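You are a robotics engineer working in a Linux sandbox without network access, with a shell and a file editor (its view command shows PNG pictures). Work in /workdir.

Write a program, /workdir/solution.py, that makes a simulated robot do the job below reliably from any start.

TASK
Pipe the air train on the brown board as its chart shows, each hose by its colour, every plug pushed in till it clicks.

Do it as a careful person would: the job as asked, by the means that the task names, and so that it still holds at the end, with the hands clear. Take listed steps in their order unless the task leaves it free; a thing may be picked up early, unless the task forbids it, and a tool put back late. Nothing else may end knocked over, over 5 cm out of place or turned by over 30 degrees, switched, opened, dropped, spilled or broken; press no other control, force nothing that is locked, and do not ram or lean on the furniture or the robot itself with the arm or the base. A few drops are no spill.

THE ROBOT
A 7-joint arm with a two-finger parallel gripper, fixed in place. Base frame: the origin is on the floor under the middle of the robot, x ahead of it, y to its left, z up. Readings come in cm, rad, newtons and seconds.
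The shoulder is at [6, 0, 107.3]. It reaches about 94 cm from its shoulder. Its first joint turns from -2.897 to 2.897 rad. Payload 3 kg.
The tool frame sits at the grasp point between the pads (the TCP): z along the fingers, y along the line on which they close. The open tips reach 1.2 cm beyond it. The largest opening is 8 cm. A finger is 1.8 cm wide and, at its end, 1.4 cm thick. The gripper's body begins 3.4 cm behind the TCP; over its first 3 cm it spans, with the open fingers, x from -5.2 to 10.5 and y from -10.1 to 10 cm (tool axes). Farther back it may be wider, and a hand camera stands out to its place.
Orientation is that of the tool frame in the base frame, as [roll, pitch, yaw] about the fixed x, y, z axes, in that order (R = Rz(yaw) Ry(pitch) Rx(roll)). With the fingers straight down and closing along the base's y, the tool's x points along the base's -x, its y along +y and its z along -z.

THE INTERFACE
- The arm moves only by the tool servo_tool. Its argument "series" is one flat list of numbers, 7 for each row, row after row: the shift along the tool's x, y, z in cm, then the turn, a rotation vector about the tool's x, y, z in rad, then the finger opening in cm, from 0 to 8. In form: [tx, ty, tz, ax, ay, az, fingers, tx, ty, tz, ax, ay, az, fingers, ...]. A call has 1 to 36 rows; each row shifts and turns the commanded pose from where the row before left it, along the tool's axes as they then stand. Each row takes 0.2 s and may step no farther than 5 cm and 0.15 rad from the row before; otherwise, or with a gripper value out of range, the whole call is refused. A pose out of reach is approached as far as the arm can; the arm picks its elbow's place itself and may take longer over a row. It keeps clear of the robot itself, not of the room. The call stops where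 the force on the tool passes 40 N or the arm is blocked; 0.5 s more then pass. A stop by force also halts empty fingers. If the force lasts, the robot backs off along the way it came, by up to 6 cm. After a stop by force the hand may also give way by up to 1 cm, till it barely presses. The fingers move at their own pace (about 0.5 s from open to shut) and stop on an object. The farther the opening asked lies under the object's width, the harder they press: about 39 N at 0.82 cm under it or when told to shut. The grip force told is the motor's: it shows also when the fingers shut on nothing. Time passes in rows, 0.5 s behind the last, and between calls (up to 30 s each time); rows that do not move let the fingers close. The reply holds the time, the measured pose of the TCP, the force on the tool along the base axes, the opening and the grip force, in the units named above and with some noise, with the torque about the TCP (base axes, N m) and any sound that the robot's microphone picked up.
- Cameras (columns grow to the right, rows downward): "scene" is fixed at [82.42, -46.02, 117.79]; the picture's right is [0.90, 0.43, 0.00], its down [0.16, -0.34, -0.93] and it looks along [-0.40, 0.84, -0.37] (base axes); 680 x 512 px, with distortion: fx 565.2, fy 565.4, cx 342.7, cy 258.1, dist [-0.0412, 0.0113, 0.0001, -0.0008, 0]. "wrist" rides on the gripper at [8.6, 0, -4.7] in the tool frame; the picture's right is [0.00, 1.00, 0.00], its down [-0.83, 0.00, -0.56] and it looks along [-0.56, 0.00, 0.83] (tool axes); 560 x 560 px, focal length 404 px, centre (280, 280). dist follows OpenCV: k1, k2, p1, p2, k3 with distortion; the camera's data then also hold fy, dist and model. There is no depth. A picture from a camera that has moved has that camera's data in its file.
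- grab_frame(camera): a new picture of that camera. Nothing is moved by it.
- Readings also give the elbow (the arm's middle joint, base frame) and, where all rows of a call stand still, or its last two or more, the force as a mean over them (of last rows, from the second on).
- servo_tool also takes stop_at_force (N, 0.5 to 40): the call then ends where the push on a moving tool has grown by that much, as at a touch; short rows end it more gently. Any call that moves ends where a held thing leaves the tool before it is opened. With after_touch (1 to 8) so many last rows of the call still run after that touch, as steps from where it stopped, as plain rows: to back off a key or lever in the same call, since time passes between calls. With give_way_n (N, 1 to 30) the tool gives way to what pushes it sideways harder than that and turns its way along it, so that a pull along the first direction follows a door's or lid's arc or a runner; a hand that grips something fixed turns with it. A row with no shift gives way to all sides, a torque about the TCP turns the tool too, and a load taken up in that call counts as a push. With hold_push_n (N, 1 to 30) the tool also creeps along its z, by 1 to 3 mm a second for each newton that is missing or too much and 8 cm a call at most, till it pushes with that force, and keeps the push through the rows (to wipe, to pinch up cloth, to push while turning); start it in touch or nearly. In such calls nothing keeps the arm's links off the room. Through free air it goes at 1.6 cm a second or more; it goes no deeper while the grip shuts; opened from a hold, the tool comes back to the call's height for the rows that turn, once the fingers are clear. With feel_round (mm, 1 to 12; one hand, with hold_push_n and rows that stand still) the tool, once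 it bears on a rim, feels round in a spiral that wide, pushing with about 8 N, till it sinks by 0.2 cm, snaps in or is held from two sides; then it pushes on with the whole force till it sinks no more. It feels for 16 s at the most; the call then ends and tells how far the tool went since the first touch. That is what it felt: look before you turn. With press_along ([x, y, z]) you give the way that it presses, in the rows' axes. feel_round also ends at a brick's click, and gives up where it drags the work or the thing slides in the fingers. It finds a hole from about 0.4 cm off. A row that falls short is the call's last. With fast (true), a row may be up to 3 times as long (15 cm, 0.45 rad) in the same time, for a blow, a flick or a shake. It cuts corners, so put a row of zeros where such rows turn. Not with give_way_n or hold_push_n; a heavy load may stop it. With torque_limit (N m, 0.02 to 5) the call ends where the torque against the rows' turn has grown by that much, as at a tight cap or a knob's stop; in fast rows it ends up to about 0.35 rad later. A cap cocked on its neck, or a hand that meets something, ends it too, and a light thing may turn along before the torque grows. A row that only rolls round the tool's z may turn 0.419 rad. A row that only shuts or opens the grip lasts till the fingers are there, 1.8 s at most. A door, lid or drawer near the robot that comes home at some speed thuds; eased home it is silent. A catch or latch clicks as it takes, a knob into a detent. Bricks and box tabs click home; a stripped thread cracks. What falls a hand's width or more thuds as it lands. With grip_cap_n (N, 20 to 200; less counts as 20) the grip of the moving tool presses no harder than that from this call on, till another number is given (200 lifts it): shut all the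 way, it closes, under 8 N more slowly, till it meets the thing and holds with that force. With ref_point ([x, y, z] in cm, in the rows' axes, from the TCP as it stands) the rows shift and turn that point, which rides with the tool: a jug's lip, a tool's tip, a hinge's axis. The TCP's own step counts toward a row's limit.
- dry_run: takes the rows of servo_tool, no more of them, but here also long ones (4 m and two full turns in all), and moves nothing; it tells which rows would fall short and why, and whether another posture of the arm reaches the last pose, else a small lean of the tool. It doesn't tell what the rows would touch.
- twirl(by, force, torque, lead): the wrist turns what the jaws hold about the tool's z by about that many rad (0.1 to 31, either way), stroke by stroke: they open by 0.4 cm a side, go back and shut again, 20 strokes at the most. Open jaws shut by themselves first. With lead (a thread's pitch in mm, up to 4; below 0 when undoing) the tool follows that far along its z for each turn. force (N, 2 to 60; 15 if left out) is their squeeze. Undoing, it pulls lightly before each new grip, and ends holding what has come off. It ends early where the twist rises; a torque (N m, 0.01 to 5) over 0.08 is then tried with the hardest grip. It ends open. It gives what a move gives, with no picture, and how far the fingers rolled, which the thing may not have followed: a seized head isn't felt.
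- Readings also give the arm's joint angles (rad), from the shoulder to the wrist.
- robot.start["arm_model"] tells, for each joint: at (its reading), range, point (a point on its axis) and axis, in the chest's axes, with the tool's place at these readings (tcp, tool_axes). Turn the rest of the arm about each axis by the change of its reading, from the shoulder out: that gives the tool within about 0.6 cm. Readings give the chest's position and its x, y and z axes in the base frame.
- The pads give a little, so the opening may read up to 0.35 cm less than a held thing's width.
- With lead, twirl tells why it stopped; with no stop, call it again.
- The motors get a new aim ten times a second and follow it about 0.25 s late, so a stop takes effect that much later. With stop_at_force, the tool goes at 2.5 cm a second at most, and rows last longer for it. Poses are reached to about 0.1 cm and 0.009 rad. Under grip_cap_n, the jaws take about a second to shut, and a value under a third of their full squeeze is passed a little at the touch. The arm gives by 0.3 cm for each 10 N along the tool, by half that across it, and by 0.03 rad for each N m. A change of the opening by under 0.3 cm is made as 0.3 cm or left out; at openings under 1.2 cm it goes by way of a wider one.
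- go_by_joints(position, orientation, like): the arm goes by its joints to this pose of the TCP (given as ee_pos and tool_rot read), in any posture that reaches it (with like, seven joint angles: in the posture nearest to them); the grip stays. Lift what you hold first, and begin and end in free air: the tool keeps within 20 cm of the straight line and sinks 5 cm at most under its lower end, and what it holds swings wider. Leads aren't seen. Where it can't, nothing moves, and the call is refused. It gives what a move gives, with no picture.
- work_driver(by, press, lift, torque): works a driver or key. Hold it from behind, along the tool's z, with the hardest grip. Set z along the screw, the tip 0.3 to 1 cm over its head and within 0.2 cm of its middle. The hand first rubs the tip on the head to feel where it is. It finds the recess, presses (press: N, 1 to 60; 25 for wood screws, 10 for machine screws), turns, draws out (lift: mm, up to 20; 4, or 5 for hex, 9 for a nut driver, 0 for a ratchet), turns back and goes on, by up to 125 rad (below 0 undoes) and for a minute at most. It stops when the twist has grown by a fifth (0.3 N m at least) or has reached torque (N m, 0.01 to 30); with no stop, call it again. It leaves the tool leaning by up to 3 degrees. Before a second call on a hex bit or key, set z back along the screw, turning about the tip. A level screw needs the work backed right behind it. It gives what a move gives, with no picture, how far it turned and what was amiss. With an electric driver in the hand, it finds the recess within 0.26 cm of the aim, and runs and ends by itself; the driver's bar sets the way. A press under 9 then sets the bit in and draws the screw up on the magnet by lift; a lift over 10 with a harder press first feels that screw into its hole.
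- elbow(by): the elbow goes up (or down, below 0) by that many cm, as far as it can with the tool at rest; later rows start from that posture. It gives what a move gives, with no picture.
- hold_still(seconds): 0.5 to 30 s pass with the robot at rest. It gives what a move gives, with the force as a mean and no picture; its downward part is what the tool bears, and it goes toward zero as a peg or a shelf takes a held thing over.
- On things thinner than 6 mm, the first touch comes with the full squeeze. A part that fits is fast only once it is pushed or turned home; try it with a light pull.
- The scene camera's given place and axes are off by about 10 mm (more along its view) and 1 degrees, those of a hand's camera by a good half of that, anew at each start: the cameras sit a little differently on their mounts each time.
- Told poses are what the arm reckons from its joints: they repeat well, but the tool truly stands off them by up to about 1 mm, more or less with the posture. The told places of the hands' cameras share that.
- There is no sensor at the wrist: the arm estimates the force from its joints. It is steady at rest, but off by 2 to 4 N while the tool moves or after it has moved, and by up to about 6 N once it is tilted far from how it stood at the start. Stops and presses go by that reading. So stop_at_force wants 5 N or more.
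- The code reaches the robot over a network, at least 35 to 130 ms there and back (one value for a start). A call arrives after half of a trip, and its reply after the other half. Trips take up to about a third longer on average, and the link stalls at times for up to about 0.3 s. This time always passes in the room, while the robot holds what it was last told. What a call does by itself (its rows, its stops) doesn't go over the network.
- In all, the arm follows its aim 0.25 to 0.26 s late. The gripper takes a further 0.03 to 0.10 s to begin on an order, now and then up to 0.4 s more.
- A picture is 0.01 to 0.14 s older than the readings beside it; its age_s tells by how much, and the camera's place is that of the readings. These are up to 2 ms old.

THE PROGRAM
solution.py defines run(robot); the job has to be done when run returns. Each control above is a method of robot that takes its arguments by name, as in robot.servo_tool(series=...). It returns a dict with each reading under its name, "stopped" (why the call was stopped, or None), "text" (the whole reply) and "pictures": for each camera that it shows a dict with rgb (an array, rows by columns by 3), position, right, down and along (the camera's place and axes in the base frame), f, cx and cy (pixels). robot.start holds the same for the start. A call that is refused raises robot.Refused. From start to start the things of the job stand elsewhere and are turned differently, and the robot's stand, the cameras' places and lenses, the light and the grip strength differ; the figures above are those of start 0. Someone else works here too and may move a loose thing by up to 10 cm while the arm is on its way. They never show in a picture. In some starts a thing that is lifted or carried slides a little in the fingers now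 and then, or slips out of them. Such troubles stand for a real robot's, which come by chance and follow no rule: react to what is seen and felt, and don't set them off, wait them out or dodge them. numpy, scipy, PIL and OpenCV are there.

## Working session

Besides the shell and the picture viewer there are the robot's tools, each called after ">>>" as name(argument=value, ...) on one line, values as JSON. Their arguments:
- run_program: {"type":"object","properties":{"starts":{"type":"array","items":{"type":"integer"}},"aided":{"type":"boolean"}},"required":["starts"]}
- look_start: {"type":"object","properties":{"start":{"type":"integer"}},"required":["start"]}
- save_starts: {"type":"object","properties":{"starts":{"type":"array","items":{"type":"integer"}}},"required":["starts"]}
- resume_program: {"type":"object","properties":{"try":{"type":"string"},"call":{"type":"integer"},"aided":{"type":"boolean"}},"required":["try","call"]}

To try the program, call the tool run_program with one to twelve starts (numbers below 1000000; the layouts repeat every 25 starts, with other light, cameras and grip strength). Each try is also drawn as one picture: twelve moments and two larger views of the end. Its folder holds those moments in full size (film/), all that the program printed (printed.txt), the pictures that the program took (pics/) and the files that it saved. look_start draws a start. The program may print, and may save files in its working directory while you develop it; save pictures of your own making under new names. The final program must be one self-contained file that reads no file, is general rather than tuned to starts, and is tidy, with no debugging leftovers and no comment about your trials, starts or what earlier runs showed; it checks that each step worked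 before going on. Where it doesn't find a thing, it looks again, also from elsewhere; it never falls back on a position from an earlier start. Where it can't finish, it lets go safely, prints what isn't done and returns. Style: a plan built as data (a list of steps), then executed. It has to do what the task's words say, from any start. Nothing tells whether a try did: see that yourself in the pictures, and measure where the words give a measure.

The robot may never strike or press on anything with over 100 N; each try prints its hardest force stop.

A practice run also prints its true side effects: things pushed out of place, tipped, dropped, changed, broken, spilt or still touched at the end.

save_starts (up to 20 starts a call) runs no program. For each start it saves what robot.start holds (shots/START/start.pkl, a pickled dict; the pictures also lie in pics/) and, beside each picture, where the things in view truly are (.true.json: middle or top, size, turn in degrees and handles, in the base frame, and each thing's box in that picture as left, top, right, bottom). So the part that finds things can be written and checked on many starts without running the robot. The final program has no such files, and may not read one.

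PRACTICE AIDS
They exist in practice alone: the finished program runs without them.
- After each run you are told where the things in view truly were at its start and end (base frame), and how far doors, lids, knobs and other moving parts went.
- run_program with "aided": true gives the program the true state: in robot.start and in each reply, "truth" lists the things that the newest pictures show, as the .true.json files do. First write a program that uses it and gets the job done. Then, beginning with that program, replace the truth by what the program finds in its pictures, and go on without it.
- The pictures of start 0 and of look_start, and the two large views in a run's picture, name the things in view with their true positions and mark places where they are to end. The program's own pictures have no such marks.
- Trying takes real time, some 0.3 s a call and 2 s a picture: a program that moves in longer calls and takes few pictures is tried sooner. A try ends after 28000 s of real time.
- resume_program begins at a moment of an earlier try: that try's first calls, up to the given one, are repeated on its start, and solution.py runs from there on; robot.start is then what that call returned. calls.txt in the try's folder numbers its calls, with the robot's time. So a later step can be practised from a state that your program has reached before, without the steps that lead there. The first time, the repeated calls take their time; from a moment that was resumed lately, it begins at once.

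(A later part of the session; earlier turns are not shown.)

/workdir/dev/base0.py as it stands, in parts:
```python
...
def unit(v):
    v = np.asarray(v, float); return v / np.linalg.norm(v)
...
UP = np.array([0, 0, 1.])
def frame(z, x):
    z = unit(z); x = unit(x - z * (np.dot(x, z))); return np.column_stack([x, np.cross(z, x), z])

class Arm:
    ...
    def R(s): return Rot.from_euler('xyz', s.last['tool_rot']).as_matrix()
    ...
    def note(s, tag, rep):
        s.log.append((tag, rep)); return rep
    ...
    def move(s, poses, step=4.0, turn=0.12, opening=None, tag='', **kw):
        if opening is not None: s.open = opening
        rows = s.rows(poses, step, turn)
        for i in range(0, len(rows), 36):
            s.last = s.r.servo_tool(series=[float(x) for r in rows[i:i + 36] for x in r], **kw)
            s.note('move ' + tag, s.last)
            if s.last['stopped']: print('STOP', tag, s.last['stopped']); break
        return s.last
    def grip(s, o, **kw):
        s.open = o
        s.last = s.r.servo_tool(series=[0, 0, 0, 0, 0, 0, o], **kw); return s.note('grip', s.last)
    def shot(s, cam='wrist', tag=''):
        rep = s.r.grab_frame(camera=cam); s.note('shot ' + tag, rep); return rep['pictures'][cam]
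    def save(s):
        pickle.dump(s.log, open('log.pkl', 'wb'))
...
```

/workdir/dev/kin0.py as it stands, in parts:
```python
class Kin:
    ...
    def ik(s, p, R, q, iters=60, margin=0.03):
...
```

View /workdir/tmp/m.png

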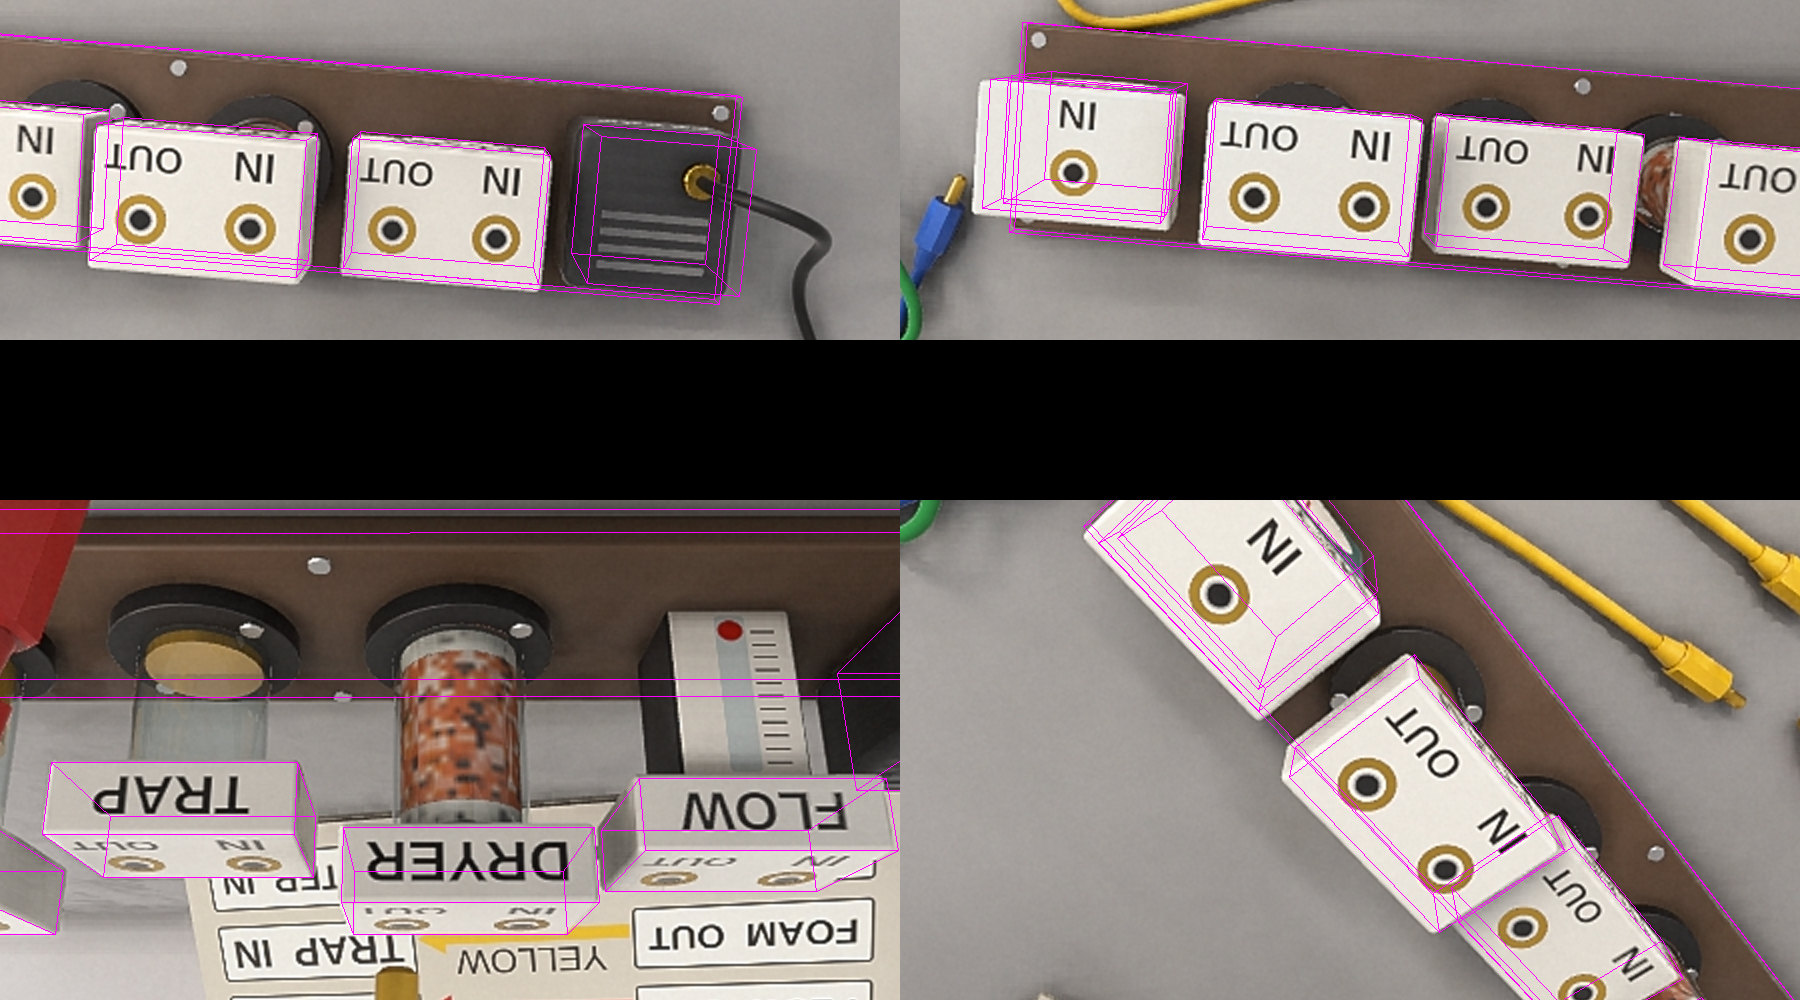

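```bash
cd /workdir && ls -la . dev runs tmp && cat dev/base0.py dev/kin0.py dev/vis0.py
```

```text
.:
total 48
drwxr-xr-x  8 agent agent 4096 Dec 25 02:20 .
drwxr-xr-x 22 root  root  4096 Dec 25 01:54 ..
drwxr-xr-x  2 agent agent 4096 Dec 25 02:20 dev
drwxr-xr-x  2 agent agent 4096 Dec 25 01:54 pics
drwxr-xr-x 18 agent agent 4096 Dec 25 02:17 runs
drwxr-xr-x 17 agent agent 4096 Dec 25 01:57 shots
-rw-r--r--  1 agent agent 8356 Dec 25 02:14 solution.py
drwxr-xr-x  3 agent agent 4096 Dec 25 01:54 start0
drwxr-xr-x  2 agent agent 4096 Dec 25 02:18 tmp

dev:
total 76
drwxr-xr-x 2 agent agent 4096 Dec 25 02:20 .
drwxr-xr-x 8 agent agent 4096 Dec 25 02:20 ..
-rw-r--r-- 1 agent agent 2387 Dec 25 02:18 base0.py
-rw-r--r-- 1 agent agent  589 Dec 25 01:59 e1.py
-rw-r--r-- 1 agent agent  377 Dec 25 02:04 e2.py
-rw-r--r-- 1 agent agent 1710 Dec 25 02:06 e3.py
-rw-r--r-- 1 agent agent 2137 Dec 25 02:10 e4.py
-rw-r--r-- 1 agent agent 2404 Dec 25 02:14 e5.py
-rw-r--r-- 1 agent agent 1646 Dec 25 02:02 kin0.py
-rw-r--r-- 1 agent agent  745 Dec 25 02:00 mont.py
-rw-r--r-- 1 agent agent  465 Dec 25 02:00 t1.py
-rw-r--r-- 1 agent agent 1601 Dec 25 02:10 t2.py
-rw-r--r-- 1 agent agent 1313 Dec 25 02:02 t3.py
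-rw-r--r-- 1 agent agent  834 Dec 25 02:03 t4.py
-rw-r--r-- 1 agent agent 1171 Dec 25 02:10 t5.py
-rw-r--r-- 1 agent agent  954 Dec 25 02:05 t6.py
-rw-r--r-- 1 agent agent 2519 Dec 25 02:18 t7.py
-rw-r--r-- 1 agent agent 1428 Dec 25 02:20 t8.py
-rw-r--r-- 1 agent agent 1900 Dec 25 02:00 vis0.py

runs:
total 72
drwxr-xr-x 18 agent agent 4096 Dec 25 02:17 .
drwxr-xr-x  8 agent agent 4096 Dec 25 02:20 ..
drwxr-xr-x  3 agent agent 4096 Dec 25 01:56 002_start1
drwxr-xr-x  4 agent agent 4096 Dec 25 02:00 004_start0
drwxr-xr-x  4 agent agent 4096 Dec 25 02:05 005_start0
drwxr-xr-x  4 agent agent 4096 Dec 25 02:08 006_start0
drwxr-xr-x  4 agent agent 4096 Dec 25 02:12 007_start0
drwxr-xr-x  4 agent agent 4096 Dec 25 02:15 008_start0
drwxr-xr-x  4 agent agent 4096 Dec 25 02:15 008_start1
drwxr-xr-x  4 agent agent 4096 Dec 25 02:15 008_start2
drwxr-xr-x  4 agent agent 4096 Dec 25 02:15 008_start3
drwxr-xr-x  4 agent agent 4096 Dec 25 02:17 009_start10
drwxr-xr-x  4 agent agent 4096 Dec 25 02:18 009_start12
drwxr-xr-x  4 agent agent 4096 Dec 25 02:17 009_start13
drwxr-xr-x  4 agent agent 4096 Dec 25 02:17 009_start14
drwxr-xr-x  4 agent agent 4096 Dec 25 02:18 009_start4
drwxr-xr-x  4 agent agent 4096 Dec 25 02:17 009_start6
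drwxr-xr-x  4 agent agent 4096 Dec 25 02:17 009_start8

tmp:
total 14528
drwxr-xr-x 2 agent agent    4096 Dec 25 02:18 .
drwxr-xr-x 8 agent agent    4096 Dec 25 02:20 ..
-rw-r--r-- 1 agent agent     470 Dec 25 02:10 cal0.pkl
-rw-r--r-- 1 agent agent    1979 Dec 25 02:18 cals.pkl
-rw-r--r-- 1 agent agent 1884036 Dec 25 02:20 m.png
-rw-r--r-- 1 agent agent 2786144 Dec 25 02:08 m2.png
-rw-r--r-- 1 agent agent 2117269 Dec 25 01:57 sc0.png
-rw-r--r-- 1 agent agent 1964114 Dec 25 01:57 sc1.png
-rw-r--r-- 1 agent agent 1789547 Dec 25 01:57 sc2.png
-rw-r--r-- 1 agent agent 1542419 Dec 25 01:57 sc3.png
-rw-r--r-- 1 agent agent 2765905 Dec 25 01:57 w.png
import numpy as np, cv2, pickle, time
from scipy.spatial.transform import Rotation as Rot

def unit(v):
    v = np.asarray(v, float); return v / np.linalg.norm(v)
def rotv(v): return Rot.from_rotvec(v).as_matrix()
UP = np.array([0, 0, 1.])
def frame(z, x):
    z = unit(z); x = unit(x - z * (np.dot(x, z))); return np.column_stack([x, np.cross(z, x), z])

class Arm:
    def __init__(s, robot):
        s.r = robot; s.last = robot.start; s.open = 8.0; s.log = []
    @property
    def p(s): return np.array(s.last['ee_pos'], float)
    @property
    def R(s): return Rot.from_euler('xyz', s.last['tool_rot']).as_matrix()
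    @property
    def q(s): return np.array(s.last['joint angles'], float)
    def note(s, tag, rep):
        s.log.append((tag, rep)); return rep
    def rows(s, poses, step=4.0, turn=0.12):
        p, R = s.p, s.R; out = []
        for p1, R1 in poses:
            p1 = np.asarray(p1, float)
            w = Rot.from_matrix(R.T @ R1).as_rotvec()
            n = max(1, int(np.ceil(max(np.linalg.norm(p1 - p) / step, np.linalg.norm(w) / turn))))
            d = (p1 - p) / n
            for i in range(n):
                out.append([*(R.T @ d), *(w / n), s.open]); R = R @ rotv(w / n)
            p = p1
        return out
    def move(s, poses, step=4.0, turn=0.12, opening=None, tag='', **kw):
        if opening is not None: s.open = opening
        rows = s.rows(poses, step, turn)
        for i in range(0, len(rows), 36):
            s.last = s.r.servo_tool(series=[float(x) for r in rows[i:i + 36] for x in r], **kw)
            s.note('move ' + tag, s.last)
            if s.last['stopped']: print('STOP', tag, s.last['stopped']); break
        return s.last
    def grip(s, o, **kw):
        s.open = o
        s.last = s.r.servo_tool(series=[0, 0, 0, 0, 0, 0, o], **kw); return s.note('grip', s.last)
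    def shot(s, cam='wrist', tag=''):
        rep = s.r.grab_frame(camera=cam); s.note('shot ' + tag, rep); return rep['pictures'][cam]
    def save(s):
        pickle.dump(s.log, open('log.pkl', 'wb'))
CAM = np.array([8.6, 0, -4.7])
def look_pose(target, direction, dist, updir):
    """tool pose with the camera at dist from target looking along direction; picture's top toward updir"""
    Rc = frame(direction, np.asarray(updir, float))
    R = Rc @ rotv([0, np.radians(34.2), 0])
    return np.asarray(target) - dist * unit(direction) - R @ CAM, R
class Kin:
    def __init__(s, start):
        m = start['arm_model']; c = np.array(start['chest position']); A = np.array(start['chest axes']).T
        s.q0 = np.array(m['at']); s.lim = np.array(m['range'])
        s.pt = np.array(m['point']) @ A.T + c; s.ax = np.array([unit(a) for a in m['axis']]) @ A.T
        s.tcp = A @ np.array(m['tcp']) + c; s.R0 = Rot.from_matrix(A @ np.array(m['tool_axes']).T).as_matrix()
        s.K = np.array([np.cross(np.eye(3), a) for a in s.ax]); s.K2 = s.K @ s.K
    def fk(s, q):
        d = q - s.q0
        E = np.eye(3) + np.sin(d)[:, None, None] * s.K + (1 - np.cos(d))[:, None, None] * s.K2
        R = np.eye(3); t = np.zeros(3); P = np.empty((7, 3)); A = np.empty((7, 3))
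        for i in range(7):
            P[i] = R @ s.pt[i] + t; A[i] = R @ s.ax[i]
            R = R @ E[i]; t = P[i] - R @ s.pt[i]
        return R @ s.tcp + t, R @ s.R0, P, A
    def ik(s, p, R, q, iters=60, margin=0.03):
        q = np.array(q, float); lo, hi = s.lim[:, 0] + margin, s.lim[:, 1] - margin
        for it in range(iters):
            p1, R1, P, A = s.fk(q)
            e = np.r_[(p - p1) / 30, cv2.Rodrigues(R @ R1.T)[0].ravel()]
            if e @ e < 1e-6: return q
            J = np.vstack([np.cross(A, p1 - P).T / 30, A.T])
            w = np.ones(7)
            for k in range(2):
                dq = w * (J.T @ np.linalg.solve((J * w) @ J.T + 1e-3 * np.eye(6), e))
                bad = ((q <= lo) & (dq < 0)) | ((q >= hi) & (dq > 0))
                if not bad.any(): break
                w[bad] = 0
            q = np.clip(q + dq * min(1, 0.5 / (np.abs(dq).max() + 1e-9)), lo, hi)
        return None
import numpy as np, cv2
from scipy.optimize import least_squares
from scipy.spatial.transform import Rotation as Rot
from scipy.ndimage import map_coordinates

def find_rings(rgb):
    """Pixel centres of brass rings with a dark hole on a white face."""
    im = rgb.astype(np.float32)
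    g = cv2.GaussianBlur(im, (0, 0), 0.7)
    yel = (g[..., 0] - g[..., 2]) / (g[..., 0] + g[..., 2] + 20)
    lum = g.mean(2)
    mask = ((yel > np.median(yel) + 0.16) & (lum > 40)).astype(np.uint8)
    cs, hier = cv2.findContours(mask, cv2.RETR_CCOMP, cv2.CHAIN_APPROX_NONE)
    out = []
    ang = np.linspace(0, 2 * np.pi, 48, endpoint=False)
    for c, h in zip(cs, hier[0] if cs else []):
        if h[3] >= 0 or h[2] < 0 or not 20 < len(c) < 300: continue
        (x, y), (A, B), t = cv2.fitEllipse(c)
        if min(A, B) < 0.4 * max(A, B) or abs(cv2.contourArea(c) / (np.pi * A * B / 4) - 1) > 0.12: continue
        t = np.radians(t)
        M = np.array([[np.cos(t), -np.sin(t)], [np.sin(t), np.cos(t)]]) @ np.diag([A / 2, B / 2])
        d = (M @ np.array([np.cos(ang), np.sin(ang)])).T
        rr = np.linspace(0, 1.5, 61)
        P = np.array([x, y]) + d[:, None] * rr[None, :, None]
        L = map_coordinates(g[..., 2], [P[..., 1], P[..., 0]], order=1)
        white = np.median(L[:, 54:58]); brass = np.median(L[:, 33:37])
        if np.median(L[:, :8]) > 0.6 * white or white < 1.4 * brass: continue
        half = (white + brass) / 2
        pts = []
        for k in range(len(ang)):
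            j = 35 + np.argmax(L[k, 35:] > half)
            if j > 35:
                r = rr[j - 1] + 0.025 * (half - L[k, j - 1]) / (L[k, j] - L[k, j - 1])
                pts.append(np.array([x, y]) + d[k] * r)
        if len(pts) < 44: continue
        (x, y), (A, B), t = cv2.fitEllipse(np.array(pts, np.float32))
        out.append((x + 0.5, y + 0.5, max(A, B)))
    return np.array(out).reshape(-1, 3)
```

```bash
cd /workdir && cat dev/e5.py dev/t7.py dev/e4.py dev/mont.py
```

```text
SOCK = np.array([[0, 0, 9.7], [3.8, 0, 9.7], [8.6, 0, 11.2], [12.4, 0, 11.2], [17.2, 0, 9.2], [21, 0, 9.2], [25.8, 0, 11.2], [29.6, 0, 11.2], [36.3, 0, 9.2]])
def rays(p, uv):
    R = np.column_stack([p['right'], p['down'], p['along']])
    return np.c_[(uv[:, :2] - [p['cx'], p['cy']]) / p['f'], np.ones(len(uv))] @ R.T
def match_board(p):
    r = find_rings(p['rgb'])
    if len(r) < 4: return None
    d = rays(p, r); C = p['position']
    G = C[:2] + d[:, None, :2] * ((74 + SOCK[:, 2] - C[2]) / d[:, None, 2])[..., None]
    best = None
    for i in range(len(r)):
        for j in range(len(r)):
            for a in range(9):
                for b in range(a + 2, 9):
                    v = G[j, b] - G[i, a]; L = SOCK[b, 0] - SOCK[a, 0]; k = np.linalg.norm(v) / L
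                    if i == j or abs(k - 1) > 0.07: continue
                    u = v / (k * L); o = G[i, a] - u * SOCK[a, 0] * k
                    if (o - [6, 0]) @ [-u[1], u[0]] < 0: continue
                    e = np.linalg.norm(G - (o + k * SOCK[:, :1] * u), axis=2).min(1)
                    sc = np.exp(-(e / 0.3) ** 2).sum()
                    if best is None or sc > best[0]: best = (sc, o + (k - 1) * 18 * u, u)
    return best
def run(robot):
    a = Arm(robot)
    sc = robot.start['pictures']['scene']
    t = sc['position'] + sc['along'] * (80 - sc['position'][2]) / sc['along'][2]
    az0 = np.arctan2(t[1], t[0] - 6)
    print('look-at', t, az0)
    for daz in (0, -0.5, 0.5):
        rad = np.array([np.cos(az0 + daz), np.sin(az0 + daz), 0])
        a.move([look_pose(np.array([6, 0, 84]) + 57 * rad, 0.35 * rad - UP, 38, -rad)])
        m = match_board(a.shot(tag='find')); print(m)
        if m and m[0] > 5.5: break
    o = np.r_[m[1], 74]; u = np.r_[m[2], 0]; n = np.array([-u[1], u[0], 0])
    def P(s, d, z): return o + s * u + d * n + z * UP
    for s, d, z, yaw, el, dist in [(18, -3, 10, 0, 80, 34), (6, 0, 10, -50, 65, 24), (30, 0, 10, 50, 65, 24), (18, 0, 10, 0, 55, 30), (24, 0, 10, -60, 85, 27), (12, 0, 10, 60, 85, 27),
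                                   (-12, -10, 0, 0, 70, 40), (8, -12, 0, 0, 85, 38), (30, -12, 0, 0, 85, 38), (52, -5, 0, -30, 65, 42), (55, -8, 0, 0, 55, 40)]:
        h = rotv(UP * np.radians(yaw)) @ n
        r = a.move([look_pose(P(s, d, z), np.cos(np.radians(el)) * h - np.sin(np.radians(el)) * UP, dist, -h)])
        a.shot(tag='board' if z else 'table')
    a.save()
import glob,sys; sys.path.insert(0,"dev")
for f in ('base0','vis0','e5'): exec(open(f'dev/{f}.py').read())
from mont import mont
np.set_printoptions(precision=2,suppress=True,linewidth=170)
def cam(p,x):
    R=np.column_stack([p['right'],p['down'],p['along']])
    return p['position']+R@x[:3], R@Rot.from_rotvec(x[3:6]).as_matrix()
out={}; ims=[]
for d in sorted([f[:-8] for f in glob.glob("runs/00[89]_start*/log.pkl")],key=lambda d:int(d.split('start')[1])):
    log=pickle.load(open(d+'/log.pkl','rb'))
    pics=[r['pictures']['wrist'] for t,r in log if t.startswith('shot')]
    m=match_board(pics[0]); o=np.r_[m[1],74]; u=np.r_[m[2],0]
    P0=o+SOCK[:,:1]*u+SOCK[:,2:]*UP; obs=[]
    for i,p in enumerate(pics):
        r=find_rings(p['rgb'])
        for rr,dd in zip(r,rays(p,r)):
            e=np.linalg.norm(np.cross(P0-p['position'],unit(dd)),axis=1)
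            if e.min()<1.8: obs.append((i,e.argmin(),*rr))
    def res(x):
        P=x[6:].reshape(-1,3); o=[]; cams=[cam(p,x) for p in pics]
        for i,k,u,v,s in obs:
            C,R=cams[i]; c=R.T@(P[k]-C); f=pics[i]['f']
            o+= [280+f*c[0]/c[2]-u,280+f*c[1]/c[2]-v]
        return np.r_[o,x[:3]/0.5*0.3,x[3:6]/0.01*0.3]
    s=least_squares(res,np.r_[np.zeros(6),P0.ravel()],loss='soft_l1',f_scale=0.5)
    P=s.x[6:].reshape(-1,3); u=P[-1]-P[0]; u[2]=0; u=unit(u); n=np.array([-u[1],u[0],0])
    print(d[-7:],len(obs),s.x[:3],np.degrees(s.x[3:6]),'rms %.2f'%np.std(s.fun[:-6]),'o',P[0,:2],'ang %.1f'%np.degrees(np.arctan2(u[1],u[0])),'dist %.1f s0 %.1f'%((P[0]-[6,0,0])@n,-(P[0]-[6,0,0])@u))
    print('   s',((P-P[0])@u)[1:],'z',P[:,2]-74-SOCK[:,2], 'dmax %.2f'%np.abs((P-P[0])@n).max())
    o=np.r_[P[0,:2],74]; out[d]=(s.x[:6],o,u)
    # orthophoto of the table plane
    S,D=np.meshgrid(np.arange(-40,80,0.2),np.arange(30,-35,-0.2)); W=o+S[...,None]*u+D[...,None]*n
    acc=np.zeros(S.shape+(3,),np.uint8); bw=np.zeros(S.shape)
    for p in pics:
        C,R=cam(p,s.x); c=(W-C)@R; uv=(c[...,:2]/c[...,2:]*p['f']+279.5).astype(np.float32)
        ok=(c[...,2]>0)&(uv.min(-1)>0)&(uv.max(-1)<559)&~((uv[...,1]>395)&(np.abs(uv[...,0]-280)>130))
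        w=ok*(C[2]-74)/np.linalg.norm(W-C,axis=-1); im=cv2.remap(p['rgb'],uv[...,0],uv[...,1],cv2.INTER_LINEAR)
        acc[w>bw]=im[w>bw]; bw=np.maximum(w,bw)
    acc=np.ascontiguousarray(acc[...,::-1]); acc[::50,::5]=(255,0,255); acc[::5,::50]=(255,0,255); cv2.putText(acc,d[-7:],(5,20),0,0.6,(255,255,0),2); ims.append(acc)
pickle.dump(out,open('tmp/cals.pkl','wb')); mont(ims,'tmp/m.png',3,1)
def show(tag, r):
    print(tag, r['clock'], r['ee_pos'], 'F', r['force'], 'open', r['opening'], r['grip_force'], 'q', r['joint angles'], r['stopped'], [l for l in r['text'].split('\n')[12:]])
def goq(a, K, p, R, like):
    q = K.ik(np.array(p), R, like, 200)
    a.last = a.r.go_by_joints(position=[float(x) for x in p], orientation=[float(x) for x in Rot.from_matrix(R).as_euler('xyz')], like=[float(x) for x in q])
    print('wanted', q.round(2), np.round(p, 2))
    return a.note('goq', a.last)
def run(robot):
    a = Arm(robot); K = Kin(robot.start)
    u = unit([0.707, -0.707, 0]); n = np.array([-u[1], u[0], 0])
    th = np.radians(45)
    ax = unit([0.68, -0.73, 0]); c = np.array([32.0, 28.3, 74.75])
    z = np.sin(th) * ax - np.cos(th) * UP; R = frame(z, ax)
    h = 1.2 * np.cos(th) + 0.9 * np.sin(th) + 0.12
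    p = c - 0.75 * ax; p[2] = 74 + h
    a.grip(3.5)
    show('above', goq(a, K, p + 6 * UP, R, [0.77, 0.15, 0.38, 2.5, -0.9, 1.15, -0.45]))
    show('near', a.move([(p, R)], step=1))
    show('grip', a.grip(0)); a.shot()
    tip = R.T @ (c + 2.4 * ax - a.p); print('tip', tip)
    show('lift', a.move([(a.p + 15 * UP, R)])); a.shot('scene')
    R2 = frame(np.cos(th) * n - np.sin(th) * UP, -UP)
    S = np.array([38.14, 47.58, 83.68])
    show('turn', goq(a, K, S - 14 * n + 8 * UP, R2, [-0.45, 1.1, 1.29, 2.4, -2.35, 0.96, 1.63])); a.shot('scene')
    show('front', a.move([(S - 8 * n + 2.0 * UP - R2 @ tip, R2)], step=2))
    show('hover', a.move([(S + 0.4 * UP - R2 @ tip, R2)], step=1)); a.shot()
    d = R2.T @ -UP
    for i in range(14):
        r = a.move([(S + (0.4 - 0.15 * (i + 1)) * UP - R2 @ tip, R2)], step=0.2)
        print((a.p + a.R @ tip - S).round(2), r['force'], r['ft_torque'], r['text'].split('\n')[12:])
        if r['force'][2] > 28 or r['stopped']: break
    a.shot()
    show('open', a.grip(2.4))
    show('back', a.move([(a.p - 8 * R2[:, 2], R2)], step=1)); a.shot(); a.shot('scene')
    show('side', a.move([(S - 10 * n + 7 * u + 2 * UP, R2)], step=2, opening=5)); a.shot()
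    show('side', a.move([(S - 12 * n + 12 * u + 4 * UP, R2)], step=2)); a.shot(); a.shot('scene')
    a.save()
import sys, cv2, numpy as np
def mont(ims, out, cols=3, scale=1.0):
    ims=[cv2.imread(i) if isinstance(i,str) else i for i in ims]
    ims=[cv2.resize(i,None,fx=scale,fy=scale,interpolation=cv2.INTER_AREA if scale<1 else cv2.INTER_CUBIC) for i in ims]
    H=max(i.shape[0] for i in ims); W=max(i.shape[1] for i in ims)
    rows=(len(ims)+cols-1)//cols
    m=np.zeros((rows*H,cols*W,3),np.uint8)
    for k,i in enumerate(ims): m[k//cols*H:k//cols*H+i.shape[0],k%cols*W:k%cols*W+i.shape[1]]=i
    cv2.imwrite(out,m)
if __name__=='__main__':
    ims=[]
    for f in sys.argv[4:]:
        i=cv2.imread(f); cv2.putText(i,f.split('/')[-1][:-4],(5,20),0,0.6,(255,0,255),2); ims.append(i)
    mont(ims,sys.argv[1],int(sys.argv[2]),float(sys.argv[3]))
```

View /workdir/start0/pics/000_scene.png

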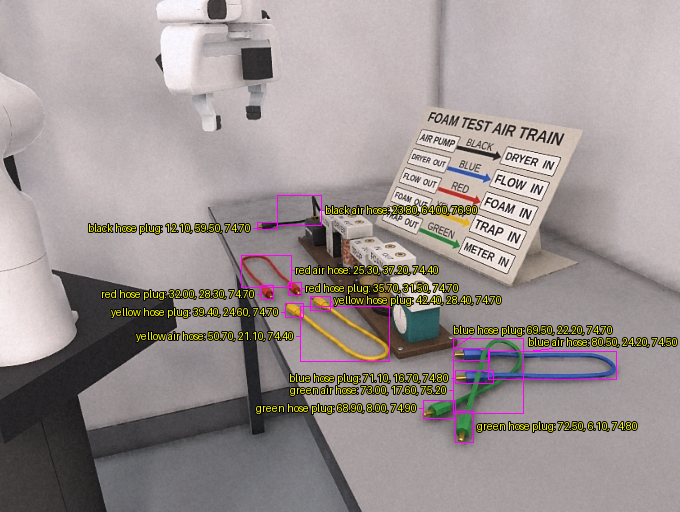

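```bash
cd /workdir && cat > dev/e6.py <<'EOF'
def show(tag, r):
    print(tag, r['clock'], r['ee_pos'], 'F', r['force'], 'T', r['ft_torque'], 'open', r['opening'], r['grip_force'], r['stopped'], [l for l in r['text'].split('\n')[12:]])
def goq(a, K, p, R, like):
    q = K.ik(np.array(p), R, like, 200)
    a.last = a.r.go_by_joints(position=[float(x) for x in p], orientation=[float(x) for x in Rot.from_matrix(R).as_euler('xyz')], like=[float(x) for x in q])
    print('wanted', q.round(2), np.round(p, 2))
    return a.note('goq', a.last)
def run(robot):
    a = Arm(robot); K = Kin(robot.start)
    u = unit([0.707, -0.707, 0]); n = np.array([-u[1], u[0], 0])
    th = np.radians(45)
    ax = unit([0.68, -0.73, 0]); c = np.array([32.0, 28.3, 74.75])
    z = np.sin(th) * ax - np.cos(th) * UP; R = frame(z, ax)
    h = 1.2 * np.cos(th) + 0.9 * np.sin(th) + 0.12
    p = c - 0.75 * ax; p[2] = 74 + h
    a.grip(3.5)
    show('above', goq(a, K, p + 6 * UP, R, [0.77, 0.15, 0.38, 2.5, -0.9, 1.15, -0.45]))
    show('near', a.move([(p, R)], step=1))
    show('grip', a.grip(0)); a.shot()
    tip = R.T @ (c + 2.4 * ax - a.p); print('tip', tip)
    show('lift', a.move([(a.p + 15 * UP, R)])); a.shot(); a.shot('scene')
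    R2 = frame(np.cos(th) * n - np.sin(th) * UP, -UP)
    S = np.array([37.90, 47.73, 83.63])
    show('turn', goq(a, K, S - 14 * n + 8 * UP, R2, [-0.45, 1.1, 1.29, 2.4, -2.35, 0.96, 1.63])); a.shot(); a.shot('scene')
    show('front', a.move([(S - 8 * n + 2.0 * UP - R2 @ tip, R2)], step=2))
    show('hover', a.move([(S + 0.4 * UP - R2 @ tip, R2)], step=1)); a.shot()
    for i in range(14):
        r = a.move([(S + (0.4 - 0.15 * (i + 1)) * UP - R2 @ tip, R2)], step=0.2)
        print((a.p + a.R @ tip - S).round(2), r['force'], r['ft_torque'], r['text'].split('\n')[12:])
        if r['force'][2] > 28 or r['stopped'] or 'click' in r['text']: break
    a.shot()
    print(r['text'])
    show('open', a.grip(2.4))
    show('back', a.move([(a.p - 8 * R2[:, 2], R2)], step=1)); a.shot(); a.shot('scene')
    show('side', a.move([(S - 10 * n + 7 * u + 2 * UP, R2)], step=2, opening=5)); a.shot()
    show('side', a.move([(S - 12 * n + 12 * u + 4 * UP, R2)], step=2)); a.shot(); a.shot('scene')
    a.save()
EOF
cat dev/base0.py dev/kin0.py dev/e6.py > solution.py
```

```text
(no output)
```

>>> run_program(starts=[0], aided=true)

```text
start 0: the program crashed; ended at 8 s after 9 calls; force stops 0; side effects: at red b is still touched; picture: runs/010_start0/film.png
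truly, at the start (base frame, cm): blue air hose middle [80.5, 24.2, 74.5]; blue hose plug middle [71.1, 16.7, 74.8], turned 25.0 degrees; blue hose plug middle [69.5, 22.2, 74.7], turned -93.0 degrees; red air hose middle [25.3, 37.2, 74.4]; red hose plug middle [35.7, 31.5, 74.7], turned 43.0 degrees; red hose plug middle [32.0, 28.3, 74.7], turned 42.0 degrees; yellow air hose middle [50.7, 21.1, 74.4]; yellow hose plug middle [39.4, 24.6, 74.7], turned -125.0 degrees; yellow hose plug middle [42.4, 28.4, 74.7], turned -127.0 degrees; green air hose middle [73.0, 17.6, 75.2]; green hose plug middle [72.5, 6.1, 74.8], turned -1.0 degrees; green hose plug middle [68.9, 8.0, 74.9], turned -17.0 degrees; black air hose middle [23.8, 64.0, 76.9]; black hose plug middle [12.1, 59.5, 74.7], turned -55.0 degrees
truly, at the end (base frame, cm): blue air hose middle [80.5, 24.2, 74.5]; blue hose plug middle [71.1, 16.7, 74.8], turned 25.0 degrees; blue hose plug middle [69.5, 22.2, 74.7], turned -93.0 degrees; red air hose middle [26.0, 37.3, 83.6]; red hose plug middle [35.6, 32.3, 75.2], turned -161.0 degrees; red hose plug middle [32.0, 28.2, 89.8], turned -136.0 degrees; yellow air hose middle [50.7, 21.1, 74.4]; yellow hose plug middle [39.4, 24.6, 74.7], turned -125.0 degrees; yellow hose plug middle [42.4, 28.4, 74.7], turned -127.0 degrees; green air hose middle [73.0, 17.6, 75.2]; green hose plug middle [72.5, 6.1, 74.8], turned -1.0 degrees; green hose plug middle [68.9, 8.0, 74.9], turned -17.0 degrees; black air hose middle [23.8, 64.0, 76.9]; black hose plug middle [12.1, 59.5, 74.7], turned -55.0 degrees
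wanted [ 0.75  0.3   0.34  2.52 -1.04  1.02 -0.35] [31.49 28.85 81.6 ]
above 3.4 [31.45, 28.88, 81.55] F [-1.1, -0.5, 0.7] T [0.03, -0.03, 0.32] open 3.5 0.0 None []
near 5.1 [31.53, 28.85, 75.62] F [-0.6, 0.1, 1.2] T [0.17, -0.06, 0.42] open 3.5 0.1 None []
grip 6.1 [31.52, 28.86, 75.6] F [-0.7, 0.0, 1.0] T [0.09, -0.05, 0.37] open 1.4 39.2 None ['chest axes: [[1.0, 0.0, 0.0], [0.0, 1.0, 0.0], [0.0, 0.0, 1.0]]']
tip [1.61710642 0.03047169 2.81918795]
lift 7.5 [31.44, 28.75, 90.65] F [-1.1, 0.0, 0.3] T [0.15, -0.15, 0.4] open 1.4 39.5 None []
Traceback (most recent call last):
  File "solution.py", line 107, in run
    show('turn', goq(a, K, S - 14 * n + 8 * UP, R2, [-0.45, 1.1, 1.29, 2.4, -2.35, 0.96, 1.63])); a.shot(); a.shot('scene')
                 ~~~^^^^^^^^^^^^^^^^^^^^^^^^^^^^^^^^^^^^^^^^^^^^^^^^^^^^^^^^^^^^^^^^^^^^^^^^^^^
  File "solution.py", line 88, in goq
    a.last = a.r.go_by_joints(position=[float(x) for x in p], orientation=[float(x) for x in Rot.from_matrix(R).as_euler('xyz')], like=[float(x) for x in q])
             ~~~~~~~~~~~~~~~~^^^^^^^^^^^^^^^^^^^^^^^^^^^^^^^^^^^^^^^^^^^^^^^^^^^^^^^^^^^^^^^^^^^^^^^^^^^^^^^^^^^^^^^^^^^^^^^^^^^^^^^^^^^^^^^^^^^^^^^^^^^^^^^^
Refused: it found no way there; nothing moved
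```

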